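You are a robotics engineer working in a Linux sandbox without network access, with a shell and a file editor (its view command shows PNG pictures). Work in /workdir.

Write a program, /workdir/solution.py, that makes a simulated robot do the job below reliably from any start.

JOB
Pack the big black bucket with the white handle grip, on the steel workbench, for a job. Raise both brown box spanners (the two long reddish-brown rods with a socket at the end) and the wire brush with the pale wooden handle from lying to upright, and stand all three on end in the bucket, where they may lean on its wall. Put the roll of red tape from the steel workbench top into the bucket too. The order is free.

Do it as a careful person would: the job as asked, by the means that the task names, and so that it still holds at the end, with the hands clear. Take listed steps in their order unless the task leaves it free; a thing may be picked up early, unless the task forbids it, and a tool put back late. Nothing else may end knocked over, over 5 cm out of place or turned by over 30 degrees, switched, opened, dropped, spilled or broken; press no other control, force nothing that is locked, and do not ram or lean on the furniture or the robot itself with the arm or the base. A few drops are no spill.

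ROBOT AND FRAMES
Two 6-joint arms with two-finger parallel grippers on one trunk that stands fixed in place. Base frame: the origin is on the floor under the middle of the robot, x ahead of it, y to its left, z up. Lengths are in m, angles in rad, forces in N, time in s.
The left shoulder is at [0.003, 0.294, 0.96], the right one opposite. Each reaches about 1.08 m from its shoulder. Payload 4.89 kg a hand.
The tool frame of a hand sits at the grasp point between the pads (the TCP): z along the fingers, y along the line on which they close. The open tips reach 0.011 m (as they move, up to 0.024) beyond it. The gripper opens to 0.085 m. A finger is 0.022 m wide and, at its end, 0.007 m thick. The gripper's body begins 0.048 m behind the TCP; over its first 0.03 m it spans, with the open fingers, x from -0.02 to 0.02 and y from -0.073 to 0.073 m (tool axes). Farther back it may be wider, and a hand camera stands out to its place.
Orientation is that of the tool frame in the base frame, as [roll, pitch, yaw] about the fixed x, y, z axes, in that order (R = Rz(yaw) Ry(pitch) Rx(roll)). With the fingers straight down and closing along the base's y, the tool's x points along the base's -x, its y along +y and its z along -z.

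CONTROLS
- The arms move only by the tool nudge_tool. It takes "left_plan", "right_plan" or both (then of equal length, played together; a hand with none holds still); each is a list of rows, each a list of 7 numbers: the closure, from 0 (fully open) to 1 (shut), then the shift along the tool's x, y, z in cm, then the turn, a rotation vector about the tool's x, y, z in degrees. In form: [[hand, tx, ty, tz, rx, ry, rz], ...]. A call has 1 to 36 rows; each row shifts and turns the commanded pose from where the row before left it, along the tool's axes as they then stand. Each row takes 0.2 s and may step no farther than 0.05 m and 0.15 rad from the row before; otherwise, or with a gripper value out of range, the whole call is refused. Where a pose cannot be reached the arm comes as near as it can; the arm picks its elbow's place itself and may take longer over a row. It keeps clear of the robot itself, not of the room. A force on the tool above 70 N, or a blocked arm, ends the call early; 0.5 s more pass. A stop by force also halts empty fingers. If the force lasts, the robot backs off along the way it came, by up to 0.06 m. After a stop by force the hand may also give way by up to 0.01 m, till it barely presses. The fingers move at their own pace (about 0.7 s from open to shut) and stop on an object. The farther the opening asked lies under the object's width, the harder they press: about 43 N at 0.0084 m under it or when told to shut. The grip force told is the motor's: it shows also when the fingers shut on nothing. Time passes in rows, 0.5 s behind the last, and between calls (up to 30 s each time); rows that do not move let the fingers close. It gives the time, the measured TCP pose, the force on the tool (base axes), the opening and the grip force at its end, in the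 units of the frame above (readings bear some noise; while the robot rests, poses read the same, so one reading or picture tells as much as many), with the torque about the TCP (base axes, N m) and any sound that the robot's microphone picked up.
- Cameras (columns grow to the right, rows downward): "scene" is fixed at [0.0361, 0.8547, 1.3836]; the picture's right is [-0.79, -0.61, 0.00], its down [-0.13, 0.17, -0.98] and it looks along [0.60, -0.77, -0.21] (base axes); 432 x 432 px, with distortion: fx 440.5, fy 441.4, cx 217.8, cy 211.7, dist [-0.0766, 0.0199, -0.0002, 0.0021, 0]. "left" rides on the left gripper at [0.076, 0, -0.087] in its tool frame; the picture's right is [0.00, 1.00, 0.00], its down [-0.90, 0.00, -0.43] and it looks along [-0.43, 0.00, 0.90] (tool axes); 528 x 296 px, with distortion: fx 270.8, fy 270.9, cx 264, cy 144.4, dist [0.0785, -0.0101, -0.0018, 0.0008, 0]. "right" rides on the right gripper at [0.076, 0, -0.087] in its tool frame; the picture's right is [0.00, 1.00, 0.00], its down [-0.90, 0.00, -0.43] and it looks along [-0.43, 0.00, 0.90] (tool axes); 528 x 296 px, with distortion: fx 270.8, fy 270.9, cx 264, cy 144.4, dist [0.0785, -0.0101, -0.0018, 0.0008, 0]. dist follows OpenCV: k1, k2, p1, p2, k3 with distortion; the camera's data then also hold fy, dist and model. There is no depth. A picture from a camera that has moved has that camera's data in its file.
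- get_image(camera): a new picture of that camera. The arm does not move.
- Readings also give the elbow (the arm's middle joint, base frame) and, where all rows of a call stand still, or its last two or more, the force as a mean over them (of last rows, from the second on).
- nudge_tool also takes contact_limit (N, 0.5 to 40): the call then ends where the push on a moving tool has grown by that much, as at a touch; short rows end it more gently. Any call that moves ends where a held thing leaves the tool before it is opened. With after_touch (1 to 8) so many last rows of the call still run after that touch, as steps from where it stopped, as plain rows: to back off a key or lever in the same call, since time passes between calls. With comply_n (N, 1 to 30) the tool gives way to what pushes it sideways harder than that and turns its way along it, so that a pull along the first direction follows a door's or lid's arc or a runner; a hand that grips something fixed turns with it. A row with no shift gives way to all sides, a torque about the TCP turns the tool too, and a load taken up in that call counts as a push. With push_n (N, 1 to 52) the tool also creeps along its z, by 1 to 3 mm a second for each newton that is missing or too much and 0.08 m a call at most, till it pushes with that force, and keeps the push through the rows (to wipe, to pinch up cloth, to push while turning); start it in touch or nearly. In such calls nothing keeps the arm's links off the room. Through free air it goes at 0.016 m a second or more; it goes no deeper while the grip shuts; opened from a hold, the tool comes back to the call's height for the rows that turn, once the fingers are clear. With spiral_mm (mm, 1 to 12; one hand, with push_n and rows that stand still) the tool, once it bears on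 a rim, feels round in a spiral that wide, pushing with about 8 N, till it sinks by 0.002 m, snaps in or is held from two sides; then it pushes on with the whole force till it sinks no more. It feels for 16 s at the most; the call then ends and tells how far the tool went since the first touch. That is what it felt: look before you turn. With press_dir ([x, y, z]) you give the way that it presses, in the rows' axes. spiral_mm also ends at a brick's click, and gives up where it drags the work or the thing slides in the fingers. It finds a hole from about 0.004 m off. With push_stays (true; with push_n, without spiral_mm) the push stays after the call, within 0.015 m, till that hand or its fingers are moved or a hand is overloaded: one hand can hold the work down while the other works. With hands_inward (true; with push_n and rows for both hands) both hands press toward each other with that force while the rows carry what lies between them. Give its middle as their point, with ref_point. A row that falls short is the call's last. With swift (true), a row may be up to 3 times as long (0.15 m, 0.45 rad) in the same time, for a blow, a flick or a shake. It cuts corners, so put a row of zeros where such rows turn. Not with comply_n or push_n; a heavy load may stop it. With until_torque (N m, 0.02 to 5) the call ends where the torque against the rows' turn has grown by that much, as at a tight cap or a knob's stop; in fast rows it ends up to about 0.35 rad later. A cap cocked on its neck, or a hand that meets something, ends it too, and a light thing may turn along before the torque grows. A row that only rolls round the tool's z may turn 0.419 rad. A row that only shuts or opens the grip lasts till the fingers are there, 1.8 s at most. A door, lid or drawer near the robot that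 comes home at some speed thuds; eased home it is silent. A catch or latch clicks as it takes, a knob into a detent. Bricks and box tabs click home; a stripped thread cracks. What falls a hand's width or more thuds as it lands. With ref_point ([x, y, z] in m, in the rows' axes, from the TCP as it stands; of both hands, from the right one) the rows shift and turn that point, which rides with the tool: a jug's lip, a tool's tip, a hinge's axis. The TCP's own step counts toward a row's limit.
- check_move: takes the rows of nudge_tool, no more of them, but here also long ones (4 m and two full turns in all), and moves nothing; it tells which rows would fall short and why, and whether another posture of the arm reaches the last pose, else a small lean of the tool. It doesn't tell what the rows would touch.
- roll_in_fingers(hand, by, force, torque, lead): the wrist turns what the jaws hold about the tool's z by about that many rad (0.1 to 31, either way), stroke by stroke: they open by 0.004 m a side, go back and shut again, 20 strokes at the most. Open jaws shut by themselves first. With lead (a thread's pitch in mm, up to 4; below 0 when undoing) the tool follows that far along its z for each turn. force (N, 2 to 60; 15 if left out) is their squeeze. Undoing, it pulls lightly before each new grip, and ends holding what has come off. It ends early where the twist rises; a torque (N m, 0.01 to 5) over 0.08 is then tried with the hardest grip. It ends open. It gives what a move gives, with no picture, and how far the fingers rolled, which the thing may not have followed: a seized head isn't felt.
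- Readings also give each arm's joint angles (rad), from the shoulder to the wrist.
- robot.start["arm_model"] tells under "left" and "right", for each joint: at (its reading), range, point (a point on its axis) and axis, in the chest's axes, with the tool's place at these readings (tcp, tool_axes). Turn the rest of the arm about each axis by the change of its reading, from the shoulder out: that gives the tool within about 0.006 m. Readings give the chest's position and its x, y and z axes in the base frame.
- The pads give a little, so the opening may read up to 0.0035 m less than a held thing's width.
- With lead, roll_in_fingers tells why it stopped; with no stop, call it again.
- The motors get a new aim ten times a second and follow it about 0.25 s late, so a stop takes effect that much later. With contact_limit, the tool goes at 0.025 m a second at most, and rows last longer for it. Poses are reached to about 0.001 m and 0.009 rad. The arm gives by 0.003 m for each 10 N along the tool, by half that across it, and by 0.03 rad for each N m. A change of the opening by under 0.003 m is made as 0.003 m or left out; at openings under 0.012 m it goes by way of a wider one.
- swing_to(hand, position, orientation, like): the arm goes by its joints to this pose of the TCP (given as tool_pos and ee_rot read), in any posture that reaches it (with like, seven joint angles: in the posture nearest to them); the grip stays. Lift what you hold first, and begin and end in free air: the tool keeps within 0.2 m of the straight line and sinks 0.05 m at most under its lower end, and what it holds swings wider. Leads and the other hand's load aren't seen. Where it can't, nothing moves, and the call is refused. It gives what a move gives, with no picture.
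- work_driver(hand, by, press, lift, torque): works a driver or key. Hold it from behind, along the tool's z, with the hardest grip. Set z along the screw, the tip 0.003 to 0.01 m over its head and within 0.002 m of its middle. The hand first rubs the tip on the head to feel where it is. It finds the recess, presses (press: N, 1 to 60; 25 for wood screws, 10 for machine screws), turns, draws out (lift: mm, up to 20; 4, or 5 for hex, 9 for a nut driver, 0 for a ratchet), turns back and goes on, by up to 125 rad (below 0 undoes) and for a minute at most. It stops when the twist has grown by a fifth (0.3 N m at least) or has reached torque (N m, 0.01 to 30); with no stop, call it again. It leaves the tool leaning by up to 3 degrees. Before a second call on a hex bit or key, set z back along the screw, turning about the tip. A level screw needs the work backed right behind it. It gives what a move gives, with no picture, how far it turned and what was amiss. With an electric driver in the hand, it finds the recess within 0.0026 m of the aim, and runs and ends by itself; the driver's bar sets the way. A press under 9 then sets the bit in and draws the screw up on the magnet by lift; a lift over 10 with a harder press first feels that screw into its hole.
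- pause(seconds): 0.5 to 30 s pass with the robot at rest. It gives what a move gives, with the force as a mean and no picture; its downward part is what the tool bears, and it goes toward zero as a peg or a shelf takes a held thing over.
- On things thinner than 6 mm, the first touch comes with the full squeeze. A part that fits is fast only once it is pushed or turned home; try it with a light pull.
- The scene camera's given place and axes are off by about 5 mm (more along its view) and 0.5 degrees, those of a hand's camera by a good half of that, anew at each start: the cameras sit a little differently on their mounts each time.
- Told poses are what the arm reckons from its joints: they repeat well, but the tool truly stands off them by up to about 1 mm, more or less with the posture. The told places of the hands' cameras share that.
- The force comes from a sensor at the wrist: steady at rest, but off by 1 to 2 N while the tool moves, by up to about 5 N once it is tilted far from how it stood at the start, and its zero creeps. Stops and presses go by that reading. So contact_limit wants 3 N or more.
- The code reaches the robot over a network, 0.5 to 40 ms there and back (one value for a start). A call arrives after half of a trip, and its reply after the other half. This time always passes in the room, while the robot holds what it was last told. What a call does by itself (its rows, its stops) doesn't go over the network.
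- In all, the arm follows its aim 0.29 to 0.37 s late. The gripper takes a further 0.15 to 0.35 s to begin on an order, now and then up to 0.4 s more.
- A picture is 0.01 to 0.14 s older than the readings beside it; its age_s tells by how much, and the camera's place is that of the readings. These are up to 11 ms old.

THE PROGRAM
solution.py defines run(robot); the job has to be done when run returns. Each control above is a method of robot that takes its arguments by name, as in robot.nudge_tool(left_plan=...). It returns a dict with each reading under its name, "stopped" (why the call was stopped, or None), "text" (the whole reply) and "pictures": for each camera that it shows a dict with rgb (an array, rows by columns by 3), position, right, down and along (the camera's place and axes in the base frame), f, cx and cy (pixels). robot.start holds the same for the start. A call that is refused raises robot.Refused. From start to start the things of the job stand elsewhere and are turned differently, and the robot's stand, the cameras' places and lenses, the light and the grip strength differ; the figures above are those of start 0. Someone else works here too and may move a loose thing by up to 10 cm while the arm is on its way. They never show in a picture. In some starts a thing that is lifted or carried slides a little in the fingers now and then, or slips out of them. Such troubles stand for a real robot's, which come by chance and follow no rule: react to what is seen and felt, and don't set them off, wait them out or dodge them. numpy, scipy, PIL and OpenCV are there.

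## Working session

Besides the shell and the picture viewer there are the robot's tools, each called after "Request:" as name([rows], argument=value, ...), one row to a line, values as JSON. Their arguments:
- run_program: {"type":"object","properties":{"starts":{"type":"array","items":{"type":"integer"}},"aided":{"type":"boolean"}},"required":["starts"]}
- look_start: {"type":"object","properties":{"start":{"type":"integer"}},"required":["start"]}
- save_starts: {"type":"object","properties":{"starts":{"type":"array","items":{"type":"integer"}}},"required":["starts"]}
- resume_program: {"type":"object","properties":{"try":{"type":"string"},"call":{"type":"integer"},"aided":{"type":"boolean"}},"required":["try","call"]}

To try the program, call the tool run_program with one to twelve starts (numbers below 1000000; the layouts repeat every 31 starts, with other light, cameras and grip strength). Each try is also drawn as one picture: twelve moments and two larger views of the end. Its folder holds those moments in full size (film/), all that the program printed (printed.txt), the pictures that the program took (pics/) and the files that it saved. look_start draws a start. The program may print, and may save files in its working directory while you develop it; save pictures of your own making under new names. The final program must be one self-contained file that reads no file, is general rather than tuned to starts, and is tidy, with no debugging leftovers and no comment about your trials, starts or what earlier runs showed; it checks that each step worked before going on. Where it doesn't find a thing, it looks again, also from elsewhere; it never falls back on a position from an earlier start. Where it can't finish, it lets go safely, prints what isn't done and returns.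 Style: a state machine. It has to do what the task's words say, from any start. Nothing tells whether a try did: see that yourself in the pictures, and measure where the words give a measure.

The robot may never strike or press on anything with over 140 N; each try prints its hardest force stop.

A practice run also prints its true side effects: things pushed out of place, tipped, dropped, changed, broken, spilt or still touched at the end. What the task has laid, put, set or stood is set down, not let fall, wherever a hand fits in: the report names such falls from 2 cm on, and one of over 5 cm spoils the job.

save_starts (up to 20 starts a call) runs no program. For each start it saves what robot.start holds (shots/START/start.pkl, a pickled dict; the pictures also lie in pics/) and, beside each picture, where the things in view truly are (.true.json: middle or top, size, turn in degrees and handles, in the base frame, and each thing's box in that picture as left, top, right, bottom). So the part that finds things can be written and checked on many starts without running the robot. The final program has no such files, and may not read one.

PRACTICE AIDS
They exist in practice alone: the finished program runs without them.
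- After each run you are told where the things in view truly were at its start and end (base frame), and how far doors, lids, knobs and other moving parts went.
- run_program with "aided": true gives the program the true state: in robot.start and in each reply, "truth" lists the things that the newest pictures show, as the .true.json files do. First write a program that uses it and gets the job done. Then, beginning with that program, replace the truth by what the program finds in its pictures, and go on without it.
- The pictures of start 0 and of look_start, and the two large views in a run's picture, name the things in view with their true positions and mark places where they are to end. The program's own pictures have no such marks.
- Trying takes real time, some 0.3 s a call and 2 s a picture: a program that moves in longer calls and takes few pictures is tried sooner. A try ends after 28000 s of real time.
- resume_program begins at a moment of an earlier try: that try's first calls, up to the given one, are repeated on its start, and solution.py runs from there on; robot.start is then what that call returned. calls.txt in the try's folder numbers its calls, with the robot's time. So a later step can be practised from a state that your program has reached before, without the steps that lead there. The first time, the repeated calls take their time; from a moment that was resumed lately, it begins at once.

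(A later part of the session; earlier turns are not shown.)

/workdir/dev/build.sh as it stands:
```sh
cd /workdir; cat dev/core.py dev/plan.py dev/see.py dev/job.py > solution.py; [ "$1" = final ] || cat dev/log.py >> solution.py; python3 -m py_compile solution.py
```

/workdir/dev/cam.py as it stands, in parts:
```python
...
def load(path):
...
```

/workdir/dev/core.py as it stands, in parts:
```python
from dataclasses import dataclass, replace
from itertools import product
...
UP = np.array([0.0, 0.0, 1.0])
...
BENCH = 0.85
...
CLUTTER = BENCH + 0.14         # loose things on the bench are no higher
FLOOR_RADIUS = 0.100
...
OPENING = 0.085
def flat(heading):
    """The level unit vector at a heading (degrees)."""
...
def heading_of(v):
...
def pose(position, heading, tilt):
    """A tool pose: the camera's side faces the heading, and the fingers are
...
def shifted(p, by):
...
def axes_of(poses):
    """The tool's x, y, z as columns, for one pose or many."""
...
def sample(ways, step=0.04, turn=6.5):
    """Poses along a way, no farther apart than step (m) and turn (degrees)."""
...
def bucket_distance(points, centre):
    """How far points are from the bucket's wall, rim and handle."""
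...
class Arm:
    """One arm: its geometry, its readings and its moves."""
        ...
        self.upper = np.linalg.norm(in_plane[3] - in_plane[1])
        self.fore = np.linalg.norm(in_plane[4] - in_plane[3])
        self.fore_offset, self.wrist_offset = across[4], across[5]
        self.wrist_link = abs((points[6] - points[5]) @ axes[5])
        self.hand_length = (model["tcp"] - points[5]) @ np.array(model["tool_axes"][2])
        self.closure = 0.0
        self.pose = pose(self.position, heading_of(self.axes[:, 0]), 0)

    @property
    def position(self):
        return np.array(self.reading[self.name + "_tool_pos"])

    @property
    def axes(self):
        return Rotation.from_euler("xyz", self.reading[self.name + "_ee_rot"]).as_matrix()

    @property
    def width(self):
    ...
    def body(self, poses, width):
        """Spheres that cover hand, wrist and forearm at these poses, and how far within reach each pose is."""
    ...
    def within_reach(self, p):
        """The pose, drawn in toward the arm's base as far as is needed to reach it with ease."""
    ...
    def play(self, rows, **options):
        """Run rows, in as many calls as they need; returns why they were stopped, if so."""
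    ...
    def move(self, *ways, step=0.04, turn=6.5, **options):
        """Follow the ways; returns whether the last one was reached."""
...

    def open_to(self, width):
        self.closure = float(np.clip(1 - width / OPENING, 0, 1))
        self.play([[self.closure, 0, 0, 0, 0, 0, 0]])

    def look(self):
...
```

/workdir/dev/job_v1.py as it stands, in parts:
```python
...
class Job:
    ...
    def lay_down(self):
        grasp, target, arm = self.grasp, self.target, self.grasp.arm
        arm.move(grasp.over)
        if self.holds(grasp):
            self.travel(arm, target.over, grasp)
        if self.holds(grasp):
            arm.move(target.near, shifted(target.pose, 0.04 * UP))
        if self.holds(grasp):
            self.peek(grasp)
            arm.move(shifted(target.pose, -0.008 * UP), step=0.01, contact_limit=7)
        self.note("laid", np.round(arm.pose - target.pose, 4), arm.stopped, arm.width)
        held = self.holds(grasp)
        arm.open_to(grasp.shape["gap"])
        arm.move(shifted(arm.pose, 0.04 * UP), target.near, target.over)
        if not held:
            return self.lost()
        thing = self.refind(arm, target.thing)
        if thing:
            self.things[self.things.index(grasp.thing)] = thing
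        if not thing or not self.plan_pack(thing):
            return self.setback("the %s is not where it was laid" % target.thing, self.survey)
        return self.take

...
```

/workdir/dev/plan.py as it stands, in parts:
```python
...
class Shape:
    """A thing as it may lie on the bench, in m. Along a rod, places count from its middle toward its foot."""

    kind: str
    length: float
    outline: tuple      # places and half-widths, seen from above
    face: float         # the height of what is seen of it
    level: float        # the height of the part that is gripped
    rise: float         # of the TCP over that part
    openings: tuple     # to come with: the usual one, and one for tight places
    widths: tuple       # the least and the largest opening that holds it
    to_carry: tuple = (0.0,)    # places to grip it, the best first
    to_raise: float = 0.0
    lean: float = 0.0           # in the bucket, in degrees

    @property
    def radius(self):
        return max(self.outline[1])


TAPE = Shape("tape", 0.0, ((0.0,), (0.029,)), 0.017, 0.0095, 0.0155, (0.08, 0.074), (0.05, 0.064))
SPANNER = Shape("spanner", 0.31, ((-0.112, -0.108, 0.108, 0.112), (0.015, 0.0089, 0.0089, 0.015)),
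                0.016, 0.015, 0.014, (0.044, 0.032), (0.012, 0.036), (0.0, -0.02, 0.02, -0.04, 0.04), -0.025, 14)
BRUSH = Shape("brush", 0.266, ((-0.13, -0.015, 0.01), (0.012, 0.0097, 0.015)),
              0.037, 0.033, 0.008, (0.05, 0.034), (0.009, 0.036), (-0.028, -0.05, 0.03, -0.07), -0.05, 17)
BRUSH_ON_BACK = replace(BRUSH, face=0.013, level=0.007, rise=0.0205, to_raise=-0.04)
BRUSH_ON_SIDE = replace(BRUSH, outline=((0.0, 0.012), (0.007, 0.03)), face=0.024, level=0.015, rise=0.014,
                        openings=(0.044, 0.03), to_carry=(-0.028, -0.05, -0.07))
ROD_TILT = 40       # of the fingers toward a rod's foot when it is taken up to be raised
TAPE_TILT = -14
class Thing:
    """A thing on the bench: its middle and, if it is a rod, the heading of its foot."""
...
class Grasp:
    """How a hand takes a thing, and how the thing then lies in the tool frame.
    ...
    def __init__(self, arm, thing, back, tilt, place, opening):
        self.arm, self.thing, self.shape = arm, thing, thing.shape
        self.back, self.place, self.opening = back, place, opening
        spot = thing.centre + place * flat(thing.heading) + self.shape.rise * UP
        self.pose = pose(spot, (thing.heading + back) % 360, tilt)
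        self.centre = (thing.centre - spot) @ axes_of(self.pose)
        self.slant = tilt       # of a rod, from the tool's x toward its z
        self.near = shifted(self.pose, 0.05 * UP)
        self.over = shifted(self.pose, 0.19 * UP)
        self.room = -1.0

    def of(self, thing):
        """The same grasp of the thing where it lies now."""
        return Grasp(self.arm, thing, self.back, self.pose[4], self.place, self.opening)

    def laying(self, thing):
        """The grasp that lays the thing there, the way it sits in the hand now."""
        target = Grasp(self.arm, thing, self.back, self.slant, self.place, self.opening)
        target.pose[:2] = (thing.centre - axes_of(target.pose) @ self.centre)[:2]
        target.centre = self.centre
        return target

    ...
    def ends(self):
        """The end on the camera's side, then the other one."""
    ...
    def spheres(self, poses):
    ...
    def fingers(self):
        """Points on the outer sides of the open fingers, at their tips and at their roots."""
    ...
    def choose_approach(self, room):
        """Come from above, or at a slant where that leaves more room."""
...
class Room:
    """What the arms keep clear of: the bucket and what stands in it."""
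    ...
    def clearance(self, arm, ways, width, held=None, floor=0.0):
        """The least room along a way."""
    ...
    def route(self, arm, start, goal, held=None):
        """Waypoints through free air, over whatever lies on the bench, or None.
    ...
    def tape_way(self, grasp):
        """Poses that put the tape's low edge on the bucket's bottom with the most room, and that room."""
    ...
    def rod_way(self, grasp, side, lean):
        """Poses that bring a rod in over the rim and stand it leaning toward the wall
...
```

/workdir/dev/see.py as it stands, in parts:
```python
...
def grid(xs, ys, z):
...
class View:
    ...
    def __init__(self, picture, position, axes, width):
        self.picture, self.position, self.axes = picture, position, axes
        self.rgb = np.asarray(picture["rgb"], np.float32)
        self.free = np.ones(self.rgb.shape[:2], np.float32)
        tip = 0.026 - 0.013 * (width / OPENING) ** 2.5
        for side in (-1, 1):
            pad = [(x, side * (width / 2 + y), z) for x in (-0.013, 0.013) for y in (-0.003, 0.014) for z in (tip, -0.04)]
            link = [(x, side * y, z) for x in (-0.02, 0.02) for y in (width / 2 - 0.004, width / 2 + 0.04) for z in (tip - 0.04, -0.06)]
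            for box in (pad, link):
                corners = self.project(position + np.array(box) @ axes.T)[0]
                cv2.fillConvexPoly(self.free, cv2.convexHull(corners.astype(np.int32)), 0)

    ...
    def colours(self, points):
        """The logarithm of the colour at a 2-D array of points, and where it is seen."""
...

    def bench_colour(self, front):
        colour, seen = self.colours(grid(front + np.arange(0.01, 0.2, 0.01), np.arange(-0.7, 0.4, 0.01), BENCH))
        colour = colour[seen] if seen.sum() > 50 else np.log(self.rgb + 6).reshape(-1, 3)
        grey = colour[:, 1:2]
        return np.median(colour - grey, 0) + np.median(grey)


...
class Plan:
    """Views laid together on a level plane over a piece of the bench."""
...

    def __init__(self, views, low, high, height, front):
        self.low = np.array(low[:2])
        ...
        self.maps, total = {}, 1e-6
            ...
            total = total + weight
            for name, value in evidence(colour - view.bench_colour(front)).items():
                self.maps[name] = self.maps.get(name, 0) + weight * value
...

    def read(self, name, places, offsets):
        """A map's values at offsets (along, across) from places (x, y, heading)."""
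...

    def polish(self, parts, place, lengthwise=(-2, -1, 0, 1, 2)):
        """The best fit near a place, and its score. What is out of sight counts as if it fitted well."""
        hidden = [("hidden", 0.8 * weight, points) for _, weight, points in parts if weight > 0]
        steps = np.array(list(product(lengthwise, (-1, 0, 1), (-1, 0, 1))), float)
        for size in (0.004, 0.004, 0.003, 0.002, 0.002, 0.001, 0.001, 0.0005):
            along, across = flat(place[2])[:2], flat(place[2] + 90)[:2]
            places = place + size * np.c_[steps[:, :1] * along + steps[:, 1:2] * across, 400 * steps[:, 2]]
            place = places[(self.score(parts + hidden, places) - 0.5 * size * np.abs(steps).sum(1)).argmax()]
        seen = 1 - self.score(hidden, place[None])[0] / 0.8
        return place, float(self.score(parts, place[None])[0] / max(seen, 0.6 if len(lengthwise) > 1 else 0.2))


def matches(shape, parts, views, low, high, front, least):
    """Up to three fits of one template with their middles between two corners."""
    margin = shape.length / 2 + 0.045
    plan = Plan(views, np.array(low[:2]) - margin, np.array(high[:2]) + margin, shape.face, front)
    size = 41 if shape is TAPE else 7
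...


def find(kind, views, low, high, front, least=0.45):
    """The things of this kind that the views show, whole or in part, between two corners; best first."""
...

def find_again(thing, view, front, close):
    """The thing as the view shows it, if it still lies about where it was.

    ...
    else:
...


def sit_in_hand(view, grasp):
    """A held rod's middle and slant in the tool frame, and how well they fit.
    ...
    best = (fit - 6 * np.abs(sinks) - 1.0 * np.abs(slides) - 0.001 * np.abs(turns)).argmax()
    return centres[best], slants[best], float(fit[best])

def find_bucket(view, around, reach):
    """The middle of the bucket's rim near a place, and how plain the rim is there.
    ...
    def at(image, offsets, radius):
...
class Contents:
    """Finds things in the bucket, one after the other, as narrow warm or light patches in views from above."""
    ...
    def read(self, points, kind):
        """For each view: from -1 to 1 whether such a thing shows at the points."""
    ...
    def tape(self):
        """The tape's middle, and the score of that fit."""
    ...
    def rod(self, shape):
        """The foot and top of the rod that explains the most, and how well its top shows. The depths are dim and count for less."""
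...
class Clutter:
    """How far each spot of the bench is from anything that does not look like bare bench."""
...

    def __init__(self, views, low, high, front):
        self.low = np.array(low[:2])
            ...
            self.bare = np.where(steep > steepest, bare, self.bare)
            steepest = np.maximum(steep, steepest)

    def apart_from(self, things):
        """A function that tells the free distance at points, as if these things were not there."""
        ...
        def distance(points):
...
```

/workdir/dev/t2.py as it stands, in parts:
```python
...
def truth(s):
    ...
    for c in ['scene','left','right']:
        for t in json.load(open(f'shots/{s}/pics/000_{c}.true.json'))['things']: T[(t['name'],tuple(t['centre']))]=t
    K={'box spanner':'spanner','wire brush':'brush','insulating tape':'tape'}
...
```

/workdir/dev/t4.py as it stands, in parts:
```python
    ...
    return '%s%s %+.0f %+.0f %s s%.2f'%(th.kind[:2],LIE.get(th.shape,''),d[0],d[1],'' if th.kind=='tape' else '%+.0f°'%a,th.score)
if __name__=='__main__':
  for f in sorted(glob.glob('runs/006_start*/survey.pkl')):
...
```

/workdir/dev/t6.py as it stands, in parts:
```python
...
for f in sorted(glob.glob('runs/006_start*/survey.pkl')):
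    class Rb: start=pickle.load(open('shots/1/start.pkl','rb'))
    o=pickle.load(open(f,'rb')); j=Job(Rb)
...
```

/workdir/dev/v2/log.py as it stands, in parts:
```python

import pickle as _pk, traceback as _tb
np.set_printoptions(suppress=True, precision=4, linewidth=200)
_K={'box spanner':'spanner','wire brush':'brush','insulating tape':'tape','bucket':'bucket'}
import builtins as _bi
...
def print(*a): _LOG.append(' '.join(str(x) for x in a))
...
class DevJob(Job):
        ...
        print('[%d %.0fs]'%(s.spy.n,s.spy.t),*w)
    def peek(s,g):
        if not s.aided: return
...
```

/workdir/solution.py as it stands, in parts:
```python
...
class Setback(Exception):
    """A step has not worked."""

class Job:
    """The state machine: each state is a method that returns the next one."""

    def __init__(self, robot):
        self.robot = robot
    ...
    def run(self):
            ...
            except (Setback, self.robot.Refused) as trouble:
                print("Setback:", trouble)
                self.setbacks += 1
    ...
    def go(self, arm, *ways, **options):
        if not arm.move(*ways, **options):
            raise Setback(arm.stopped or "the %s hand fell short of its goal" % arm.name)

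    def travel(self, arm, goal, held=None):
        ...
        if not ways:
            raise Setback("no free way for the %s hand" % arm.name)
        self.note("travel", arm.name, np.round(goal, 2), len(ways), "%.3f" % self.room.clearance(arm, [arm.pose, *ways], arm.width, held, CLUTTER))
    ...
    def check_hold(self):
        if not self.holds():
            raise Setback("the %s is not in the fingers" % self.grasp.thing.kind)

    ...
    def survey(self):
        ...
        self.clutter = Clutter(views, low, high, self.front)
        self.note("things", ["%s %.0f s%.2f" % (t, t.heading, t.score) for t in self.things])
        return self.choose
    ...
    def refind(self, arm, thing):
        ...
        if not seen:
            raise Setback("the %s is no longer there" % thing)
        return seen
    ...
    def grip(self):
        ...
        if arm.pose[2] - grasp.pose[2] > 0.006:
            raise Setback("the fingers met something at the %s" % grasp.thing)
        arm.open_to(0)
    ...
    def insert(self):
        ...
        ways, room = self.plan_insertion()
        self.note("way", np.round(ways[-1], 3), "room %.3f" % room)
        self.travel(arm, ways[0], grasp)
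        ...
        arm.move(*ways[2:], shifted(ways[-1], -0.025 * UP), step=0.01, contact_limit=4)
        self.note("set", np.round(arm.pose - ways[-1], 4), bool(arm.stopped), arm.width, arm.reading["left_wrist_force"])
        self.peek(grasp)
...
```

```bash
cd /workdir
python3 - <<'EOF'
s=open('dev/see.py').read()
s=s.replace('''    def bench_colour(self, front):
        colour, seen = self.colours(grid(front + np.arange(0.01, 0.2, 0.01), np.arange(-0.7, 0.4, 0.01), BENCH))
''','''    def bench_colour(self, strip):
        """The usual colour at these points of the bench."""
        colour, seen = self.colours(strip[None])
''')
s=s.replace("height, front):","height, strip):").replace("bench_colour(front)","bench_colour(strip)").replace("high, front, least","high, strip, least").replace("shape.face, front)","shape.face, strip)").replace("high, front):","high, strip):")
a=s.index("def find_again("); b=s.index("def sit_in_hand(")
s=s[:a]+'''def find_again(thing, view, strip, close):
    """The thing as the view shows it, or None if it no longer lies about where it was.

    A close view shows too little of a rod to tell its place lengthwise."""
    plan = Plan([view], thing.centre - 0.22, thing.centre + 0.22, thing.shape.face, strip)
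    start = np.array([*thing.centre[:2], thing.heading])
    place, score = plan.polish(thing.template, start, along=not close or thing.shape is TAPE)
    again = Thing(thing.shape, place, 0.0 if thing.shape is TAPE else place[2], score, thing.template)
    return again if score > 0.43 and np.linalg.norm(again.centre - thing.centre) < (0.012 if close else 0.025) else None


'''+s[b:]
s=s.replace("def polish(self, parts, place, lengthwise=(-2, -1, 0, 1, 2)):","def polish(self, parts, place, along=True):")
s=s.replace("product(lengthwise, (-1, 0, 1), (-1, 0, 1))","product((-2, -1, 0, 1, 2) if along else (0,), (-1, 0, 1), (-1, 0, 1))")
s=s.replace("""            along, across = flat(place[2])[:2], flat(place[2] + 90)[:2]
            places = place + size * np.c_[steps[:, :1] * along + steps[:, 1:2] * across, 400 * steps[:, 2]]
""","""            places = place + size * np.c_[steps[:, :2] @ flat(place[2] + np.array([0, 90]))[:, :2], 400 * steps[:, 2]]
""")
s=s.replace("0.6 if len(lengthwise) > 1 else 0.2","0.6 if along else 0.2")
s=s.replace("    return centres[best], slants[best], float(fit[best])","    return centres[best], slants[best] + 1.5, float(fit[best])")
s=s.replace("""            steepest = np.maximum(steep, steepest)
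""","""            steepest = np.maximum(steep, steepest)
        self.bare |= self.points[..., 0] < strip[:, 0].min()
""")
open('dev/see.py','w').write(s)
s=open('dev/core.py').read()
s=s.replace("from dataclasses","from collections import Counter\nfrom dataclasses",1)
open('dev/core.py','w').write(s)
s=open('dev/plan.py').read()
a=s.index("    def laying(self, thing):"); b=s.index("    @property\n    def forward")
s=s[:a]+'''    def laying(self, thing, room):
        """The grasp that lays the thing there: as level as the arm can hold it, the way it sits in the hand now."""
        for tilt in np.linspace(self.slant, self.pose[4], 4):
            target = Grasp(self.arm, thing, self.back, tilt, self.place, self.opening)
            if target.choose_approach(room).room > 0.012 or tilt == self.pose[4]:
                return target

'''+s[b:]
s=s.replace('''    def of(self, thing):
        """The same grasp of the thing where it lies now."""
        return Grasp(self.arm, thing, self.back, self.pose[4], self.place, self.opening)
''','''    def of(self, thing, room):
        """The same grasp of the thing where it lies now."""
        return Grasp(self.arm, thing, self.back, self.pose[4], self.place, self.opening).choose_approach(room)
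''')
s=s.replace('''        self.near = shifted(self.pose, 0.05 * UP)
        for side in''','''        for side in''')
s=s.replace('''        self.over = shifted(self.pose, 0.19 * UP)
''','''        self.lifted = shifted(self.pose, 0.085 * UP)
        self.over = shifted(self.pose, 0.19 * UP)
''')
open('dev/plan.py','w').write(s)
EOF
cat > dev/job.py <<'EOF'


class Bench:
    """What lies on the bench, and the choice of how to take it and where to put it down."""

    def __init__(self, room):
        self.room = room
        self.front = room.bucket[0] - FLOOR_RADIUS      # the bucket stands at the front edge
        strip = grid(self.front + np.arange(0.01, 0.2, 0.01), np.arange(-0.8, 0.8, 0.01), BENCH).reshape(-1, 3)
        self.strip = strip[np.abs(strip[:, 1] - room.bucket[1]) > 0.16]
        self.corners = [self.front - 0.05, room.bucket[1] - 1.15], [self.front + 0.42, room.bucket[1] + 0.45]
        self.things = []
        self.free = None        # tells how far points are from everything but these things
        self.misses = []        # grasps that came to nothing

    def missed(self, thing):
        return [grasp for grasp in self.misses if np.linalg.norm(grasp.thing.centre - thing.centre) < 0.015]

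    def take_stock(self, views, wanted):
        """Find the wanted things in the views; returns whether all are there."""
        self.things = []
        for kind, count in wanted.items():
            found = find(kind, views, *self.corners, self.strip)
            self.things += sorted(found, key=lambda thing: 0.06 * len(self.missed(thing)) - thing.score)[:count]
        self.free = Clutter(views, *self.corners, self.strip).apart_from(self.things)
        return len(self.things) == sum(wanted.values())

    def others(self, thing):
        return [other for other in self.things if other is not thing]

    def swap(self, thing, new):
        self.things[self.things.index(thing)] = new

    def finger_room(self, grasp):
        points = grasp.fingers()
        return min([self.free(points).min()] + [other.distance(points).min() for other in self.others(grasp.thing)])

    def overhang(self, arm, poses, held=None):
        """How far low parts of the arm, and of what it holds, reach over things of unknown height."""
        centres, radii, _ = arm.body(poses, arm.width)
        depths = ((radii - self.free(centres)) * (centres[..., 2] - radii < CLUTTER + 0.025)).ravel()
        if held:
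            depths = np.r_[depths, (held.shape.radius - self.free(held.spheres(poses))).ravel()]
        return max(depths.max(), 0.0)

    def merit(self, grasp):
        """Room for the arm and the fingers, and a liking for the usual grip and for one that has not failed."""
        shape, (heading, tilt) = grasp.shape, grasp.pose[3:]
        repeats = sum(np.abs((miss.pose - grasp.pose) * [1, 1, 0, 0.001, 0]).max() < 0.012 for miss in self.missed(grasp.thing))
        rank = shape.to_carry.index(grasp.place) if grasp.place in shape.to_carry else 0
        return (min(grasp.room, 0.05) + 3 * min(self.finger_room(grasp), 0.008) - 0.4 * self.overhang(grasp.arm, grasp.pose[None])
                - 0.005 * rank - 0.005 * shape.openings.index(grasp.opening) - 0.04 * repeats
                - 2e-4 * abs(tilt - shape.tilt) - 2e-5 * abs(heading - 180))

    def grasps(self, arm, thing, packing):
        """The grasps that the arm can make, the best first."""
        grasps = self.room.grasps(arm, thing, packing)
        for grasp in grasps:
            if self.finger_room(grasp) < 0.005:
                grasp.opening = thing.shape.openings[1]
        return sorted(grasps, key=lambda grasp: -self.merit(grasp))

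    def spots(self, thing):
        """Free places on the bench for a thing, with their ratings, the best first."""
        rated = []
        for x, y, heading in product(self.front + np.arange(0.04, 0.18, 0.015), self.room.bucket[1] - np.arange(0.22, 0.8, 0.03),
                                     (0,) if thing.shape is TAPE else (55, 70, 85, 270, 285, 300)):
            spot = thing.at((x, y), heading)
            line, radius = spot.line(), thing.shape.radius
            gap = min(self.free(line).min() - radius, self.free(spot.centre) - 0.035)
            apart = min([other.distance(line).min() for other in self.others(thing)]
                        + [bucket_distance(line, self.room.bucket).min() - 0.015])
            period = 360 if thing.kind == "brush" else 180
            turn = abs((heading - thing.heading + period / 2) % period - period / 2)
            if line[:, 0].min() - self.front - radius > 0.008 and apart > 0.03:
                rating = min(gap, 0.025) + 0.3 * min(x - self.front, 0.1) + 0.3 * min(apart, 0.05)
                rated.append((rating - 0.015 * np.linalg.norm(spot.centre - thing.centre) - 1e-4 * turn, spot))
        return sorted(rated, key=lambda pair: -pair[0])

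    def ease(self, packer, spot):
        """The room that the packing arm has at a thing there, even if it ends up a little farther away."""
        def best(thing):
            ways = [(210, TAPE_TILT), (240, TAPE_TILT)] if shape is TAPE else [(0, ROD_TILT)]
            return max(Grasp(packer, thing, *way, shape.to_raise, shape.openings[0]).choose_approach(self.room).room for way in ways)

        shape = spot.shape
        room = min(best(spot), 0.05)
        farther = spot.centre + 0.012 * flat(heading_of(spot.centre - packer.base))
        return room if room > 0.025 and best(spot.at(farther, spot.heading)) > 0.012 else None

    def relay(self, arm, packer, thing):
        """A grasp for this arm and a spot where the packing arm gets at the thing, or None."""
        grasps = self.grasps(arm, thing, False)[:8]
        merits = [self.merit(grasp) for grasp in grasps]
        best, choice = -1.0, None
        for rating, spot in self.spots(thing) if grasps else ():
            if rating + 0.05 + merits[0] < best + 0.003:
                break
            ease = self.ease(packer, spot)
            for grasp, merit in zip(grasps, merits) if ease else ():
                if rating + ease + merit <= best:
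                    break
                turns = {"tape": (0, *(h - grasp.back for h in (180, 150, 210))), "brush": (0,), "spanner": (0, 180)}[thing.kind]
                targets = [grasp.of(spot.at(spot.centre, spot.heading + turn), self.room) for turn in turns]
                targets = [target for target in targets if target.room > 0.025]
                if targets:
                    target = min(targets, key=lambda t: abs(t.pose[3] - grasp.pose[3]))
                    value = rating + ease + merit - 1e-4 * abs(target.pose[3] - grasp.pose[3])
                    if value > best:
                        best, choice = value, (grasp, target.thing)
        return choice


WANTED = Counter(tape=1, brush=1, spanner=2)    # in the order of packing: the hand needs the whole bucket for the tape
PARKED = {"left": pose([0.42, 0.45, 1.34], 180, 0), "right": pose([0.36, -0.56, 1.3], 180, 0)}
SIDES = (-60, 90, 15)       # of the bucket, for the rods in their order
CAMERA = np.array([0.076, 0.0, -0.087])
PATIENCE = 30               # setbacks and changes of plan


class Setback(Exception):
    """A step has not worked."""


class Job:
    """The state machine: each state is a method that returns the next one.

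    Only the left arm reaches into the bucket. What it cannot take where it lies is first relayed to a spot where it can."""

    def __init__(self, robot):
        self.robot = robot
        self.left, self.right = Arm(robot, "left"), Arm(robot, "right")
        self.room = self.bench = None
        self.grasp = self.spot = None   # spot: where the thing is to be relayed to
        self.way_out = []               # back to free air, for the hand that has the grasp
        self.released = Counter()       # let go in the bucket
        self.carried = Counter()        # on its way there since the last look into it
        self.packed = Counter()         # seen in it
        self.views = []
        self.setbacks = self.searches = 0

    def run(self):
        state = self.locate_bucket
        while state:
            self.note(state.__name__)
            try:
                state = state()
            except (Setback, self.robot.Refused) as trouble:
                print("Setback:", trouble)
                self.setbacks += 1
                state = self.recover if self.setbacks < PATIENCE + 3 else self.let_go if state != self.let_go else None
        self.report()

    def note(self, *words):
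        pass

    def peek(self, grasp):
        pass

    # Steps that the states share.

    def go(self, arm, *ways, **options):
        if not arm.move(*ways, **options):
            raise Setback(arm.stopped or "the %s hand fell short of its goal" % arm.name)

    def travel(self, arm, goal, held=None):
        ways = self.room.route(arm, arm.pose, goal, held)
        if not ways:
            raise Setback("no free way for the %s hand" % arm.name)
        self.go(arm, *ways)

    def park(self, arm):
        if np.linalg.norm(arm.pose[:3] - PARKED[arm.name][:3]) > 0.02:
            self.travel(arm, PARKED[arm.name])

    def look_from(self, arm, place, heading, tilt):
        self.park(self.right if arm is self.left else self.left)
        self.travel(arm, arm.within_reach(pose(place, heading, tilt)))
        return arm.look()

    def leave(self):
        ways, self.way_out = self.way_out, self.way_out[-1:]
        self.go(self.grasp.arm, *ways, step=0.025)
        self.way_out = []

    def holds(self):
        low, high = self.grasp.shape.widths
        return self.grasp.arm.closure == 1 and low < self.grasp.arm.width < high

    def check_hold(self):
        if not self.holds():
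            raise Setback("the %s is not in the fingers" % self.grasp.thing.kind)

    def check_seat(self):
        """See how a rod sits in the hand now; returns by how many degrees it has turned there since the last look."""
        self.check_hold()
        grasp = self.grasp
        if grasp.shape in (TAPE, BRUSH_ON_SIDE):
            self.peek(grasp)
            return 0.0
        centre, slant, fit = sit_in_hand(grasp.arm.look(), grasp)
        self.note("seat %.0f fit %.2f" % (slant - grasp.pose[4], fit), np.round(1000 * (centre - grasp.centre)))
        turn = abs(slant - grasp.slant)
        if fit > 0.4 and turn >= 6:
            grasp.centre, grasp.slant = centre, slant
        self.peek(grasp, False)
        return turn if fit > 0.4 and turn >= 6 else 0.0

    def set_down(self, spot):
        """Lay what the hand holds on the bench below it, and draw back."""
        arm = self.grasp.arm
        self.check_seat()
        target = self.grasp.laying(spot, self.room)
        self.way_out = [target.over]
        self.go(arm, target.lifted, step=0.02)
        for force in (7, 15):
            arm.move(shifted(target.pose, -0.008 * UP), step=0.01, contact_limit=force)
            self.note("laid", np.round(arm.pose - target.pose, 4), bool(arm.stopped), arm.width)
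            self.check_hold()
            if arm.pose[2] - target.pose[2] < 0.015:
                arm.open_to(target.opening)
                self.way_out.insert(0, target.near)
                return self.leave()
        raise Setback("the %s does not come down on the bench" % spot.kind)

    def way_in(self):
        """The poses that take what the left hand holds into the bucket."""
        grasp = self.grasp
        if grasp.shape is TAPE:
            ways, room = self.room.tape_way(grasp)
        else:
            liked = SIDES[min(len(self.room.standing), 2)]
            options = [self.room.rod_way(grasp, side, grasp.shape.lean + more)
                       for side in sorted(range(-105, 121, 15), key=lambda s: abs(s - liked)) for more in (0, -3)]
            ways, room = max(options, key=lambda option: min(option[1], 0.006))
        self.note("way", np.round(ways[-1], 3), "room %.3f" % room)
        if room < 0.002 or grasp.slant < grasp.pose[4] - 11:
            raise Setback("the %s does not go into the bucket the way it is held" % grasp.thing.kind)
        return ways

    def report(self):
        missing = WANTED - self.packed
        leaning = [foot for foot, top in self.room.standing if (top - foot)[2] < 0.8 * np.linalg.norm(top - foot)] if self.room else []
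        if missing:
            print("Not done, not seen in the bucket:", ", ".join(missing.elements()))
        if leaning:
            print("Not done: %d of the tools in the bucket lean too far." % len(leaning))
        if not missing and not leaning:
            print("Done: the tape lies in the bucket, and the brush and both spanners stand in it.")

    # The states.

    def locate_bucket(self):
        for y in (0.36, 0.6, 0.12):
            self.go(self.left, self.left.within_reach(pose([0.58, y, 1.37], 180, 8)))
            centre, score = find_bucket(self.left.look(), np.array([0.7, y]), 0.25)
            self.note("bucket", centre, score)
            if score > 0.33:
                self.room = Room(centre)
                self.bench = Bench(self.room)
                return self.inspect
        raise Setback("the bucket is not to be seen")

    def inspect(self):
        """Look into the bucket from two sides: where it stands and what is in it."""
        self.left.open_to(OPENING)
        views, centres = [], []
        for heading in (45, 300):
            camera = self.room.bucket + [-0.02, 0, 1.48]
            views.append(self.look_from(self.left, camera - axes_of(pose(camera, heading, 25)) @ CAMERA, heading, 25))
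            centre, score = find_bucket(views[-1], self.room.bucket, 0.13)
            self.note("bucket", centre, score)
            centres += [centre] * (score > 0.33)
        if not centres:
            self.room = None
            raise Setback("the bucket is no longer where it was")
        self.room.bucket = np.mean(centres, 0)
        contents, seen, rods = Contents(views, self.room.bucket), Counter(), []
        expected = (self.released | self.packed) + self.carried
        for shape in (TAPE, BRUSH, SPANNER, SPANNER):
            if seen[shape.kind] < expected[shape.kind]:
                place, score = contents.tape() if shape is TAPE else contents.rod(shape)
                self.note("contents", shape.kind, np.round(place, 3).tolist(), "%.2f" % score)
                if score > 0.38:
                    seen[shape.kind] += 1
                    if shape is TAPE:
                        self.room.tape = place
                    else:
                        rods.append(place)
        if len(rods) >= len(self.room.standing):
            self.room.standing = rods
        self.packed, self.carried = self.packed | seen, Counter()
        return self.survey if WANTED - self.packed else self.finish

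    def survey(self):
        front, y = self.bench.front, self.room.bucket[1]
        self.views = [self.look_from(self.right, [front + 0.05, y + dy, 1.24], 180, 6) for dy in (-0.8, -0.56, -0.33)]
        complete = self.bench.take_stock(self.views, WANTED - self.packed)
        self.note("things", ["%s %.0f s%.2f" % (t, t.heading, t.score) for t in self.bench.things])
        return self.choose if complete else self.search

    def search(self):
        """Look from other places for what the survey has not shown."""
        front, y, wanted = self.bench.front, self.room.bucket[1], WANTED - self.packed
        views = [self.look_from(self.right, [front + 0.1, y + dy, 1.3], 180, -4) for dy in (-0.95, -0.68, -0.44)]
        views += [self.look_from(self.left, [front + 0.05, y + dy, 1.36], 180, 0) for dy in (-0.2, 0.25)]
        if not self.bench.take_stock(views, wanted):
            self.bench.take_stock(views + self.views, wanted)
        self.note("things", ["%s %.0f s%.2f" % (t, t.heading, t.score) for t in self.bench.things])
        return self.choose

    def choose(self):
        """Plan for the tape first, then for the rod with room round it that has failed least."""
        def rank(thing):
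            gap = min([other.distance(thing.line()).min() for other in self.bench.others(thing)], default=1.0)
            return thing.shape is not TAPE, len(self.bench.missed(thing)), gap < 0.03 and -thing.score, thing.kind, thing.centre[0]

        if self.setbacks >= PATIENCE:
            return self.finish
        for thing in sorted(self.bench.things, key=rank):
            if self.plan(thing):
                return self.approach
        self.searches += 1
        return self.inspect if self.searches < 3 else self.finish

    def plan(self, thing):
        """Choose the next grasp of a thing: one to pack it or else one to relay it."""
        direct = self.bench.grasps(self.left, thing, True)
        choice = (direct[0], None) if direct else None
        if not direct or self.bench.finger_room(direct[0]) < 0.002 or len(self.bench.missed(thing)) % 3 == 2:
            choice = self.bench.relay(self.right, self.left, thing) or choice or self.bench.relay(self.left, self.left, thing)
        if choice:
            self.grasp, self.spot = choice
            g = self.grasp
            self.note("plan", g.arm.name, thing, LIE.get(g.shape, ""), np.round(g.pose, 3), "place", g.place, "open", g.opening, "room %.3f fingers %.3f" % (g.room, self.bench.finger_room(g)), "->", self.spot, self.spot and self.spot.heading)
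        return bool(choice)

    def approach(self):
        """Go over the thing and look whether it still lies as it did."""
        grasp, bench = self.grasp, self.bench
        arm, thing = grasp.arm, grasp.thing
        self.park(self.right if arm is self.left else self.left)
        arm.open_to(grasp.opening)
        self.travel(arm, grasp.over)
        view = arm.look()
        same = find_again(thing, view, bench.strip, close=False)
        near = [found for found in find(thing.kind, [view], thing.centre - 0.13, thing.centre + 0.13, bench.strip)
                if all(other.distance(found.line()).mean() > 0.005 for other in bench.others(thing))]
        self.note("over", same and "%s %.0f s%.2f" % (same, same.heading, same.score), ["%s %.0f s%.2f" % (t, t.heading, t.score) for t in near])
        if same and not (near and near[0].score > same.score + 0.1):
            bench.swap(thing, same)
            self.grasp = grasp.of(same, self.room)
            return self.grip
        if not near:
            bench.misses.append(grasp)
            raise Setback("the %s is no longer there" % thing)
        self.setbacks += 1
        bench.swap(thing, near[0])
        return self.choose

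    def grip(self):
        grasp, arm = self.grasp, self.grasp.arm
        self.bench.misses.append(grasp)
        self.way_out = [grasp.over]
        self.go(arm, grasp.near, step=0.01, contact_limit=6)
        thing = find_again(grasp.thing, arm.look(), self.bench.strip, close=True)
        self.note("close", thing and "%s %s %.0f s%.2f" % (thing, np.round(1000 * (thing.centre - grasp.thing.centre)), thing.heading, thing.score))
        if not thing:
            raise Setback("the %s is no longer there" % grasp.thing)
        self.bench.swap(grasp.thing, thing)
        grasp = self.grasp = grasp.of(thing, self.room)
        self.way_out = [grasp.near, grasp.over]
        arm.move(grasp.near, grasp.pose, step=0.01, contact_limit=5)
        if np.linalg.norm(arm.pose[:3] - grasp.pose[:3]) > 0.008:
            raise Setback("the fingers met something at the %s" % thing)
        arm.open_to(0)
        self.note("width", arm.width)
        self.check_hold()
        self.bench.misses.pop()
        return self.relay if self.spot else self.carry

    def relay(self):
        """Move the thing along the bench, low over it where the way is known to be free."""
        grasp, bench, arm = self.grasp, self.bench, self.grasp.arm
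        target = grasp.of(self.spot, self.room)
        low = [grasp.lifted, target.lifted]
        if self.room.clearance(arm, low, arm.width, grasp) > 0.025 and bench.overhang(arm, sample(low), grasp) < 0.01:
            self.note("low")
            self.way_out = []
            self.go(arm, grasp.lifted, step=0.025)
            self.check_hold()
            self.go(arm, target.lifted, step=0.03)
        else:
            self.leave()
            self.check_hold()
            self.travel(arm, target.over, grasp)
        self.set_down(self.spot)
        thing = find_again(self.spot, arm.look(), bench.strip, close=False)
        if not thing:
            raise Setback("the %s is not where it was laid" % self.spot.kind)
        bench.swap(grasp.thing, thing)
        direct = bench.grasps(self.left, thing, True)
        if not direct:
            raise Setback("the left hand does not get at the %s" % thing)
        self.grasp, self.spot = direct[0], None
        return self.approach

    def carry(self):
        """Bring the thing over the bucket, a rod upright."""
        self.carried = Counter([self.grasp.thing.kind])
        self.leave()
        self.check_seat()
        self.travel(self.left, self.way_in()[0], self.grasp)
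        return self.insert

    def insert(self):
        grasp, arm = self.grasp, self.left
        turned = self.check_seat()
        entry, middle, *rest = self.way_in()
        if turned:
            self.travel(arm, entry, grasp)
        self.way_out = [entry]
        self.go(arm, middle, step=0.01, contact_limit=6)
        if self.check_seat():
            return self.insert_anew
        self.way_out = [middle, entry]
        beyond = shifted(rest[-1], -(0.006 if grasp.shape is TAPE else 0.03) * UP)
        arm.move(*rest, beyond, step=0.01, contact_limit=4)
        self.note("set", np.round(arm.pose - rest[-1], 4), bool(arm.stopped), arm.width, arm.reading["left_wrist_force"])
        self.peek(grasp)
        self.check_hold()
        if arm.pose[2] - rest[-1][2] > 0.028 or not (arm.stopped or grasp.shape is TAPE):
            raise Setback("the %s does not come down on the bucket's bottom" % grasp.thing.kind)
        return self.release

    def insert_anew(self):
        """A rod has turned in the fingers on its way down: draw it out and start from the entry that suits it now."""
        self.setbacks += 1
        self.leave()
        self.travel(self.left, self.way_in()[0], self.grasp)
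        return self.insert if self.setbacks < PATIENCE else self.recover

    def release(self):
        grasp, arm = self.grasp, self.left
        arm.open_to(0.072 if grasp.shape is TAPE else grasp.shape.openings[0])
        self.released, self.carried = (self.released | self.packed) + self.carried, Counter()
        foot, top = arm.position + grasp.ends() @ arm.axes.T - self.room.bucket
        if grasp.shape is TAPE:
            self.room.tape = foot
        else:
            self.room.standing.append((foot, top))
            back = shifted(arm.pose, -0.06 * arm.axes[:, 2])
            self.way_out = [back, shifted(back, 0.15 * UP)]
        self.leave()
        return self.inspect

    def recover(self):
        """Get the hand back into free air and empty, then look again."""
        if not self.room:
            return self.locate_bucket if self.setbacks < PATIENCE else None
        if self.grasp:
            grasp, arm = self.grasp, self.grasp.arm
            arm.open_to(OPENING * (1 - arm.closure))
            if arm.closure == 1 and not self.holds():
                arm.open_to(grasp.opening)
            if self.way_out:
                self.leave()
            if self.holds():
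                self.travel(arm, grasp.laying(grasp.thing, self.room).over, grasp)
                self.set_down(grasp.thing)
        if self.setbacks >= PATIENCE:
            return self.finish
        return self.survey if self.grasp and not self.carried and not self.released - self.packed else self.inspect

    def let_go(self):
        """The last resort: lower what is held until it rests on something, and open the hand."""
        if self.grasp and self.holds():
            arm = self.grasp.arm
            arm.move(shifted(arm.pose, (BENCH + 0.02 - arm.pose[2]) * UP), step=0.01, contact_limit=7)
            arm.open_to(self.grasp.opening)
            arm.move(shifted(arm.pose, 0.15 * UP), step=0.01, contact_limit=7)
        return None

    def finish(self):
        self.park(self.left)
        self.park(self.right)
        return None


def run(robot):
    Job(robot).run()
EOF
python3 - <<'EOF'
s=open('/workdir/dev/plan.py').read()
s=s.replace("""    to_raise: float = 0.0
    lean: float = 0.0           # in the bucket, in degrees
""","""    to_raise: float = 0.0
    tilt: float = 0.0           # the best one of the fingers to carry it, in degrees
    lean: float = 0.0           # in the bucket, in degrees
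""")
s=s.replace("-0.04, 0.04), -0.025, 14)","-0.04, 0.04), -0.025, 20, 14)").replace("0.03, -0.07), -0.05, 17)","0.03, -0.07), -0.05, 20, 17)")
s=s.replace("rise=0.0205, to_raise=-0.04)","rise=0.0205, to_raise=-0.04, tilt=5)")
open('/workdir/dev/plan.py','w').write(s)
s=open('/workdir/dev/log.py').read()
a=s.index("    def peek(s,g):")
s=s[:a]+'''    def peek(s,g,look=True):
        if not s.aided: return
        a=g.arm
        if look: a.look()
        for t in s.spy.truth:
            if _K[t['name']]==g.thing.kind:
                d=(np.array(t['centre'])-a.position)@a.axes-g.centre
                if g.thing.kind=='brush': d-=np.cross(g.forward,[0,1,0])*(g.shape.level-.02)
                h=t['foot_top_z'][1]-t['foot_top_z'][0]
                if np.linalg.norm(d)<0.06: print('      in hand off',np.round(d*1000),'along %.0f'%(1000*d@g.forward),'tilt',t['tilt'],'h %.3f'%h,'expected %.0f'%abs(a.pose[4]-g.slant))
LIE={BRUSH_ON_BACK:'BACK',BRUSH_ON_SIDE:'SIDE'}
def run(robot):
    j=DevJob(robot)
    try: j.run()
    except Exception: _tb.print_exc(); print(_tb.format_exc())
    _pk.dump(j.spy.shots,open('shots.pkl','wb'))
    open('log.txt','w').write('\\n'.join(_LOG)+'\\n')
    _bi.print('packed',sum(j.packed.values()),'setbacks',j.setbacks,'CRASH' if any('Traceback' in l for l in _LOG) else '')
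'''
open('/workdir/dev/log.py','w').write(s)
EOF
sh dev/build.sh
cat > dev/t20.py <<'EOF'
# offline planning on the 31 layouts with true places
import pickle,json,time,sys
exec(open('solution.py').read().split('import pickle as _pk')[0])
class Rb: start=pickle.load(open('shots/1/start.pkl','rb'))
L=Arm(Rb,'left');Rr=Arm(Rb,'right')
SH={'box spanner':SPANNER,'wire brush':BRUSH,'insulating tape':TAPE}
def truth(s):
    T={}
    for c in ['scene','left','right']:
        for t in json.load(open(f'shots/{s}/pics/000_{c}.true.json'))['things']: T[(t['name'],tuple(t['centre']))]=t
    return np.array([t['centre'][:2]+[0] for t in T.values() if t['name']=='bucket'][0]),[Thing(SH[t['name']],t['centre'],0 if 'tape' in t['name'] else t['yaw']%360) for t in T.values() if t['name'] in SH]
if __name__=='__main__':
  for s in range(0,31,3):
    B,th=truth(s); room=Room(B); b=Bench(room); b.things=th; b.free=lambda p:np.maximum(B[0]+.17-p[...,0],0); o='%d'%s; t0=time.time()
    for t in sorted(th,key=lambda t:('tbs'.index(t.kind[0]),t.centre[0])):
        r=b.relay(Rr,L,t)
        o+=' |%s'%t.kind[0]+(' h%.0f t%.0f p%.0f>%.2f %.2f h%.0f'%(*r[0].pose[3:],1000*r[0].place,*(r[1].centre-B)[:2],r[0].of(r[1],room).pose[3]) if r else ' NONE')
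        b.things=b.others(t)
    print(o,'%.1fs'%(time.time()-t0))
  room=Room(np.array([.71,.36,0])); room.tape=np.array([-.03,-.017,0])
  for sh in (SPANNER,BRUSH,BRUSH_ON_BACK):
    for turn in (-10,0,15):
        g=Grasp(L,Thing(sh,(0,0)),0,40,sh.to_raise,.044); c=g.centre+g.forward*sh.to_raise; g.slant+=turn; g.centre=c-g.forward*sh.to_raise
        print(sh.kind,turn,[int(1000*room.rod_way(g,s,sh.lean)[1]) for s in range(-105,121,15)])
EOF
python3 dev/t20.py
```

```text
0 |t h180 t0 p0>0.00 -0.37 h180 |b h105 t20 p-28>0.00 -0.61 h105 |s h91 t20 p0>0.02 -0.64 h90 |s h270 t5 p0>0.03 -0.61 h270 1.6s
3 |t h225 t-28 p0>0.06 -0.40 h225 |b h97 t20 p-28>-0.03 -0.64 h90 |s h251 t20 p0>0.00 -0.70 h285 |s h105 t20 p0>0.03 -0.61 h105 1.8s
6 |t h225 t-15 p0>0.05 -0.40 h225 |b h95 t20 p-28>0.00 -0.64 h90 |s h265 t20 p0>0.02 -0.70 h270 |s h270 t20 p0>0.02 -0.61 h270 1.9s
9 |t h225 t-15 p0>0.02 -0.37 h225 |b h266 t20 p-28>0.00 -0.40 h265 |s h241 t20 p0>0.02 -0.79 h270 |s h270 t20 p0>0.05 -0.40 h265 1.2s
12 |t h180 t0 p0>0.00 -0.37 h180 |b h251 t20 p-28>0.00 -0.31 h235 |s h270 t20 p0>0.00 -0.61 h270 |s h90 t20 p0>0.00 -0.61 h90 1.6s
15 |t h195 t0 p0>0.05 -0.43 h195 |b h261 t20 p-28>0.00 -0.64 h270 |s h241 t20 p0>0.02 -0.70 h270 |s h270 t20 p0>0.02 -0.61 h270 1.7s
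18 |t h180 t-15 p0>-0.06 -0.64 h180 |b h90 t20 p-28>0.00 -0.28 h55 |s h91 t20 p0>0.00 -0.61 h90 |s h247 t20 p0>0.00 -0.76 h270 1.8s
21 |t h210 t-28 p0>0.06 -0.40 h210 |b h254 t20 p-28>0.00 -0.64 h270 |s h258 t20 p0>0.02 -0.70 h270 |s h91 t20 p0>0.02 -0.61 h90 2.0s
24 |t h165 t0 p0>0.03 -0.40 h165 |b h90 t20 p-28>0.00 -0.31 h55 |s h98 t20 p0>0.00 -0.70 h105 |s h274 t20 p0>0.03 -0.64 h270 1.9s
27 |t h225 t-28 p0>-0.02 -0.37 h225 |b h97 t20 p-28>0.00 -0.31 h55 |s h266 t20 p0>0.02 -0.64 h270 |s h270 t20 p0>0.02 -0.64 h270 2.2s
30 |t h240 t-28 p0>-0.03 -0.46 h240 |b h110 t20 p-28>0.00 -0.31 h55 |s h98 t20 p0>0.02 -0.64 h105 |s h90 t20 p0>0.00 -0.61 h90 2.4s
spanner -10 [-7, 1, 9, 16, 4, -6, -11, -13, -14, -14, -11, 2, 17, 17, 17, 16]
spanner 0 [-7, 1, 9, 16, 20, 20, 20, 18, 19, 20, 20, 20, 20, 20, 20, 16]
spanner 15 [-7, 1, 9, 16, 20, 20, 20, 20, 20, 20, 20, 20, 20, 20, 20, 16]
brush -10 [-13, -6, 0, 6, 11, 2, -3, -6, -6, -5, 0, 13, 18, 15, 10, 5]
brush 0 [-13, -6, 0, 6, 11, 15, 19, 19, 19, 19, 19, 19, 18, 15, 10, 5]
brush 15 [-13, -6, 0, 6, 11, 15, 19, 20, 20, 20, 20, 20, 18, 15, 10, 5]
brush -10 [-13, -6, 0, 4, 4, 2, -2, -4, -4, -6, -4, 4, 4, 4, 4, 4]
brush 0 [-13, -6, 0, 6, 11, 15, 19, 20, 20, 20, 20, 20, 18, 15, 10, 5]
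brush 15 [-13, -6, 0, 6, 11, 15, 19, 20, 20, 20, 20, 20, 18, 15, 10, 5]
```

```bash
cd /workdir && python3 - <<'EOF'
s=open('dev/job.py').read()
s=s.replace("""            arm.open_to(OPENING * (1 - arm.closure))
""","""            arm.rest()
""")
s=s.replace("""                self.leave()
            if self.holds():
""","""                self.leave()
            if arm.pose[2] < CLUTTER + 0.05:
                self.go(arm, arm.within_reach(shifted(arm.pose, (CLUTTER + 0.08 - arm.pose[2]) * UP)), step=0.025)
            if self.holds():
""")
open('dev/job.py','w').write(s)
s=open('dev/core.py').read()
s=s.replace("""    def open_to(self, width):
        self.closure = float(np.clip(1 - width / OPENING, 0, 1))
        self.play([[self.closure, 0, 0, 0, 0, 0, 0]])
""","""    def rest(self):
        self.play([[self.closure, 0, 0, 0, 0, 0, 0]])

    def open_to(self, width):
        self.closure = float(np.clip(1 - width / OPENING, 0, 1))
        self.rest()
""")
open('dev/core.py','w').write(s)
EOF
sh dev/build.sh
```

```text
(no output)
```

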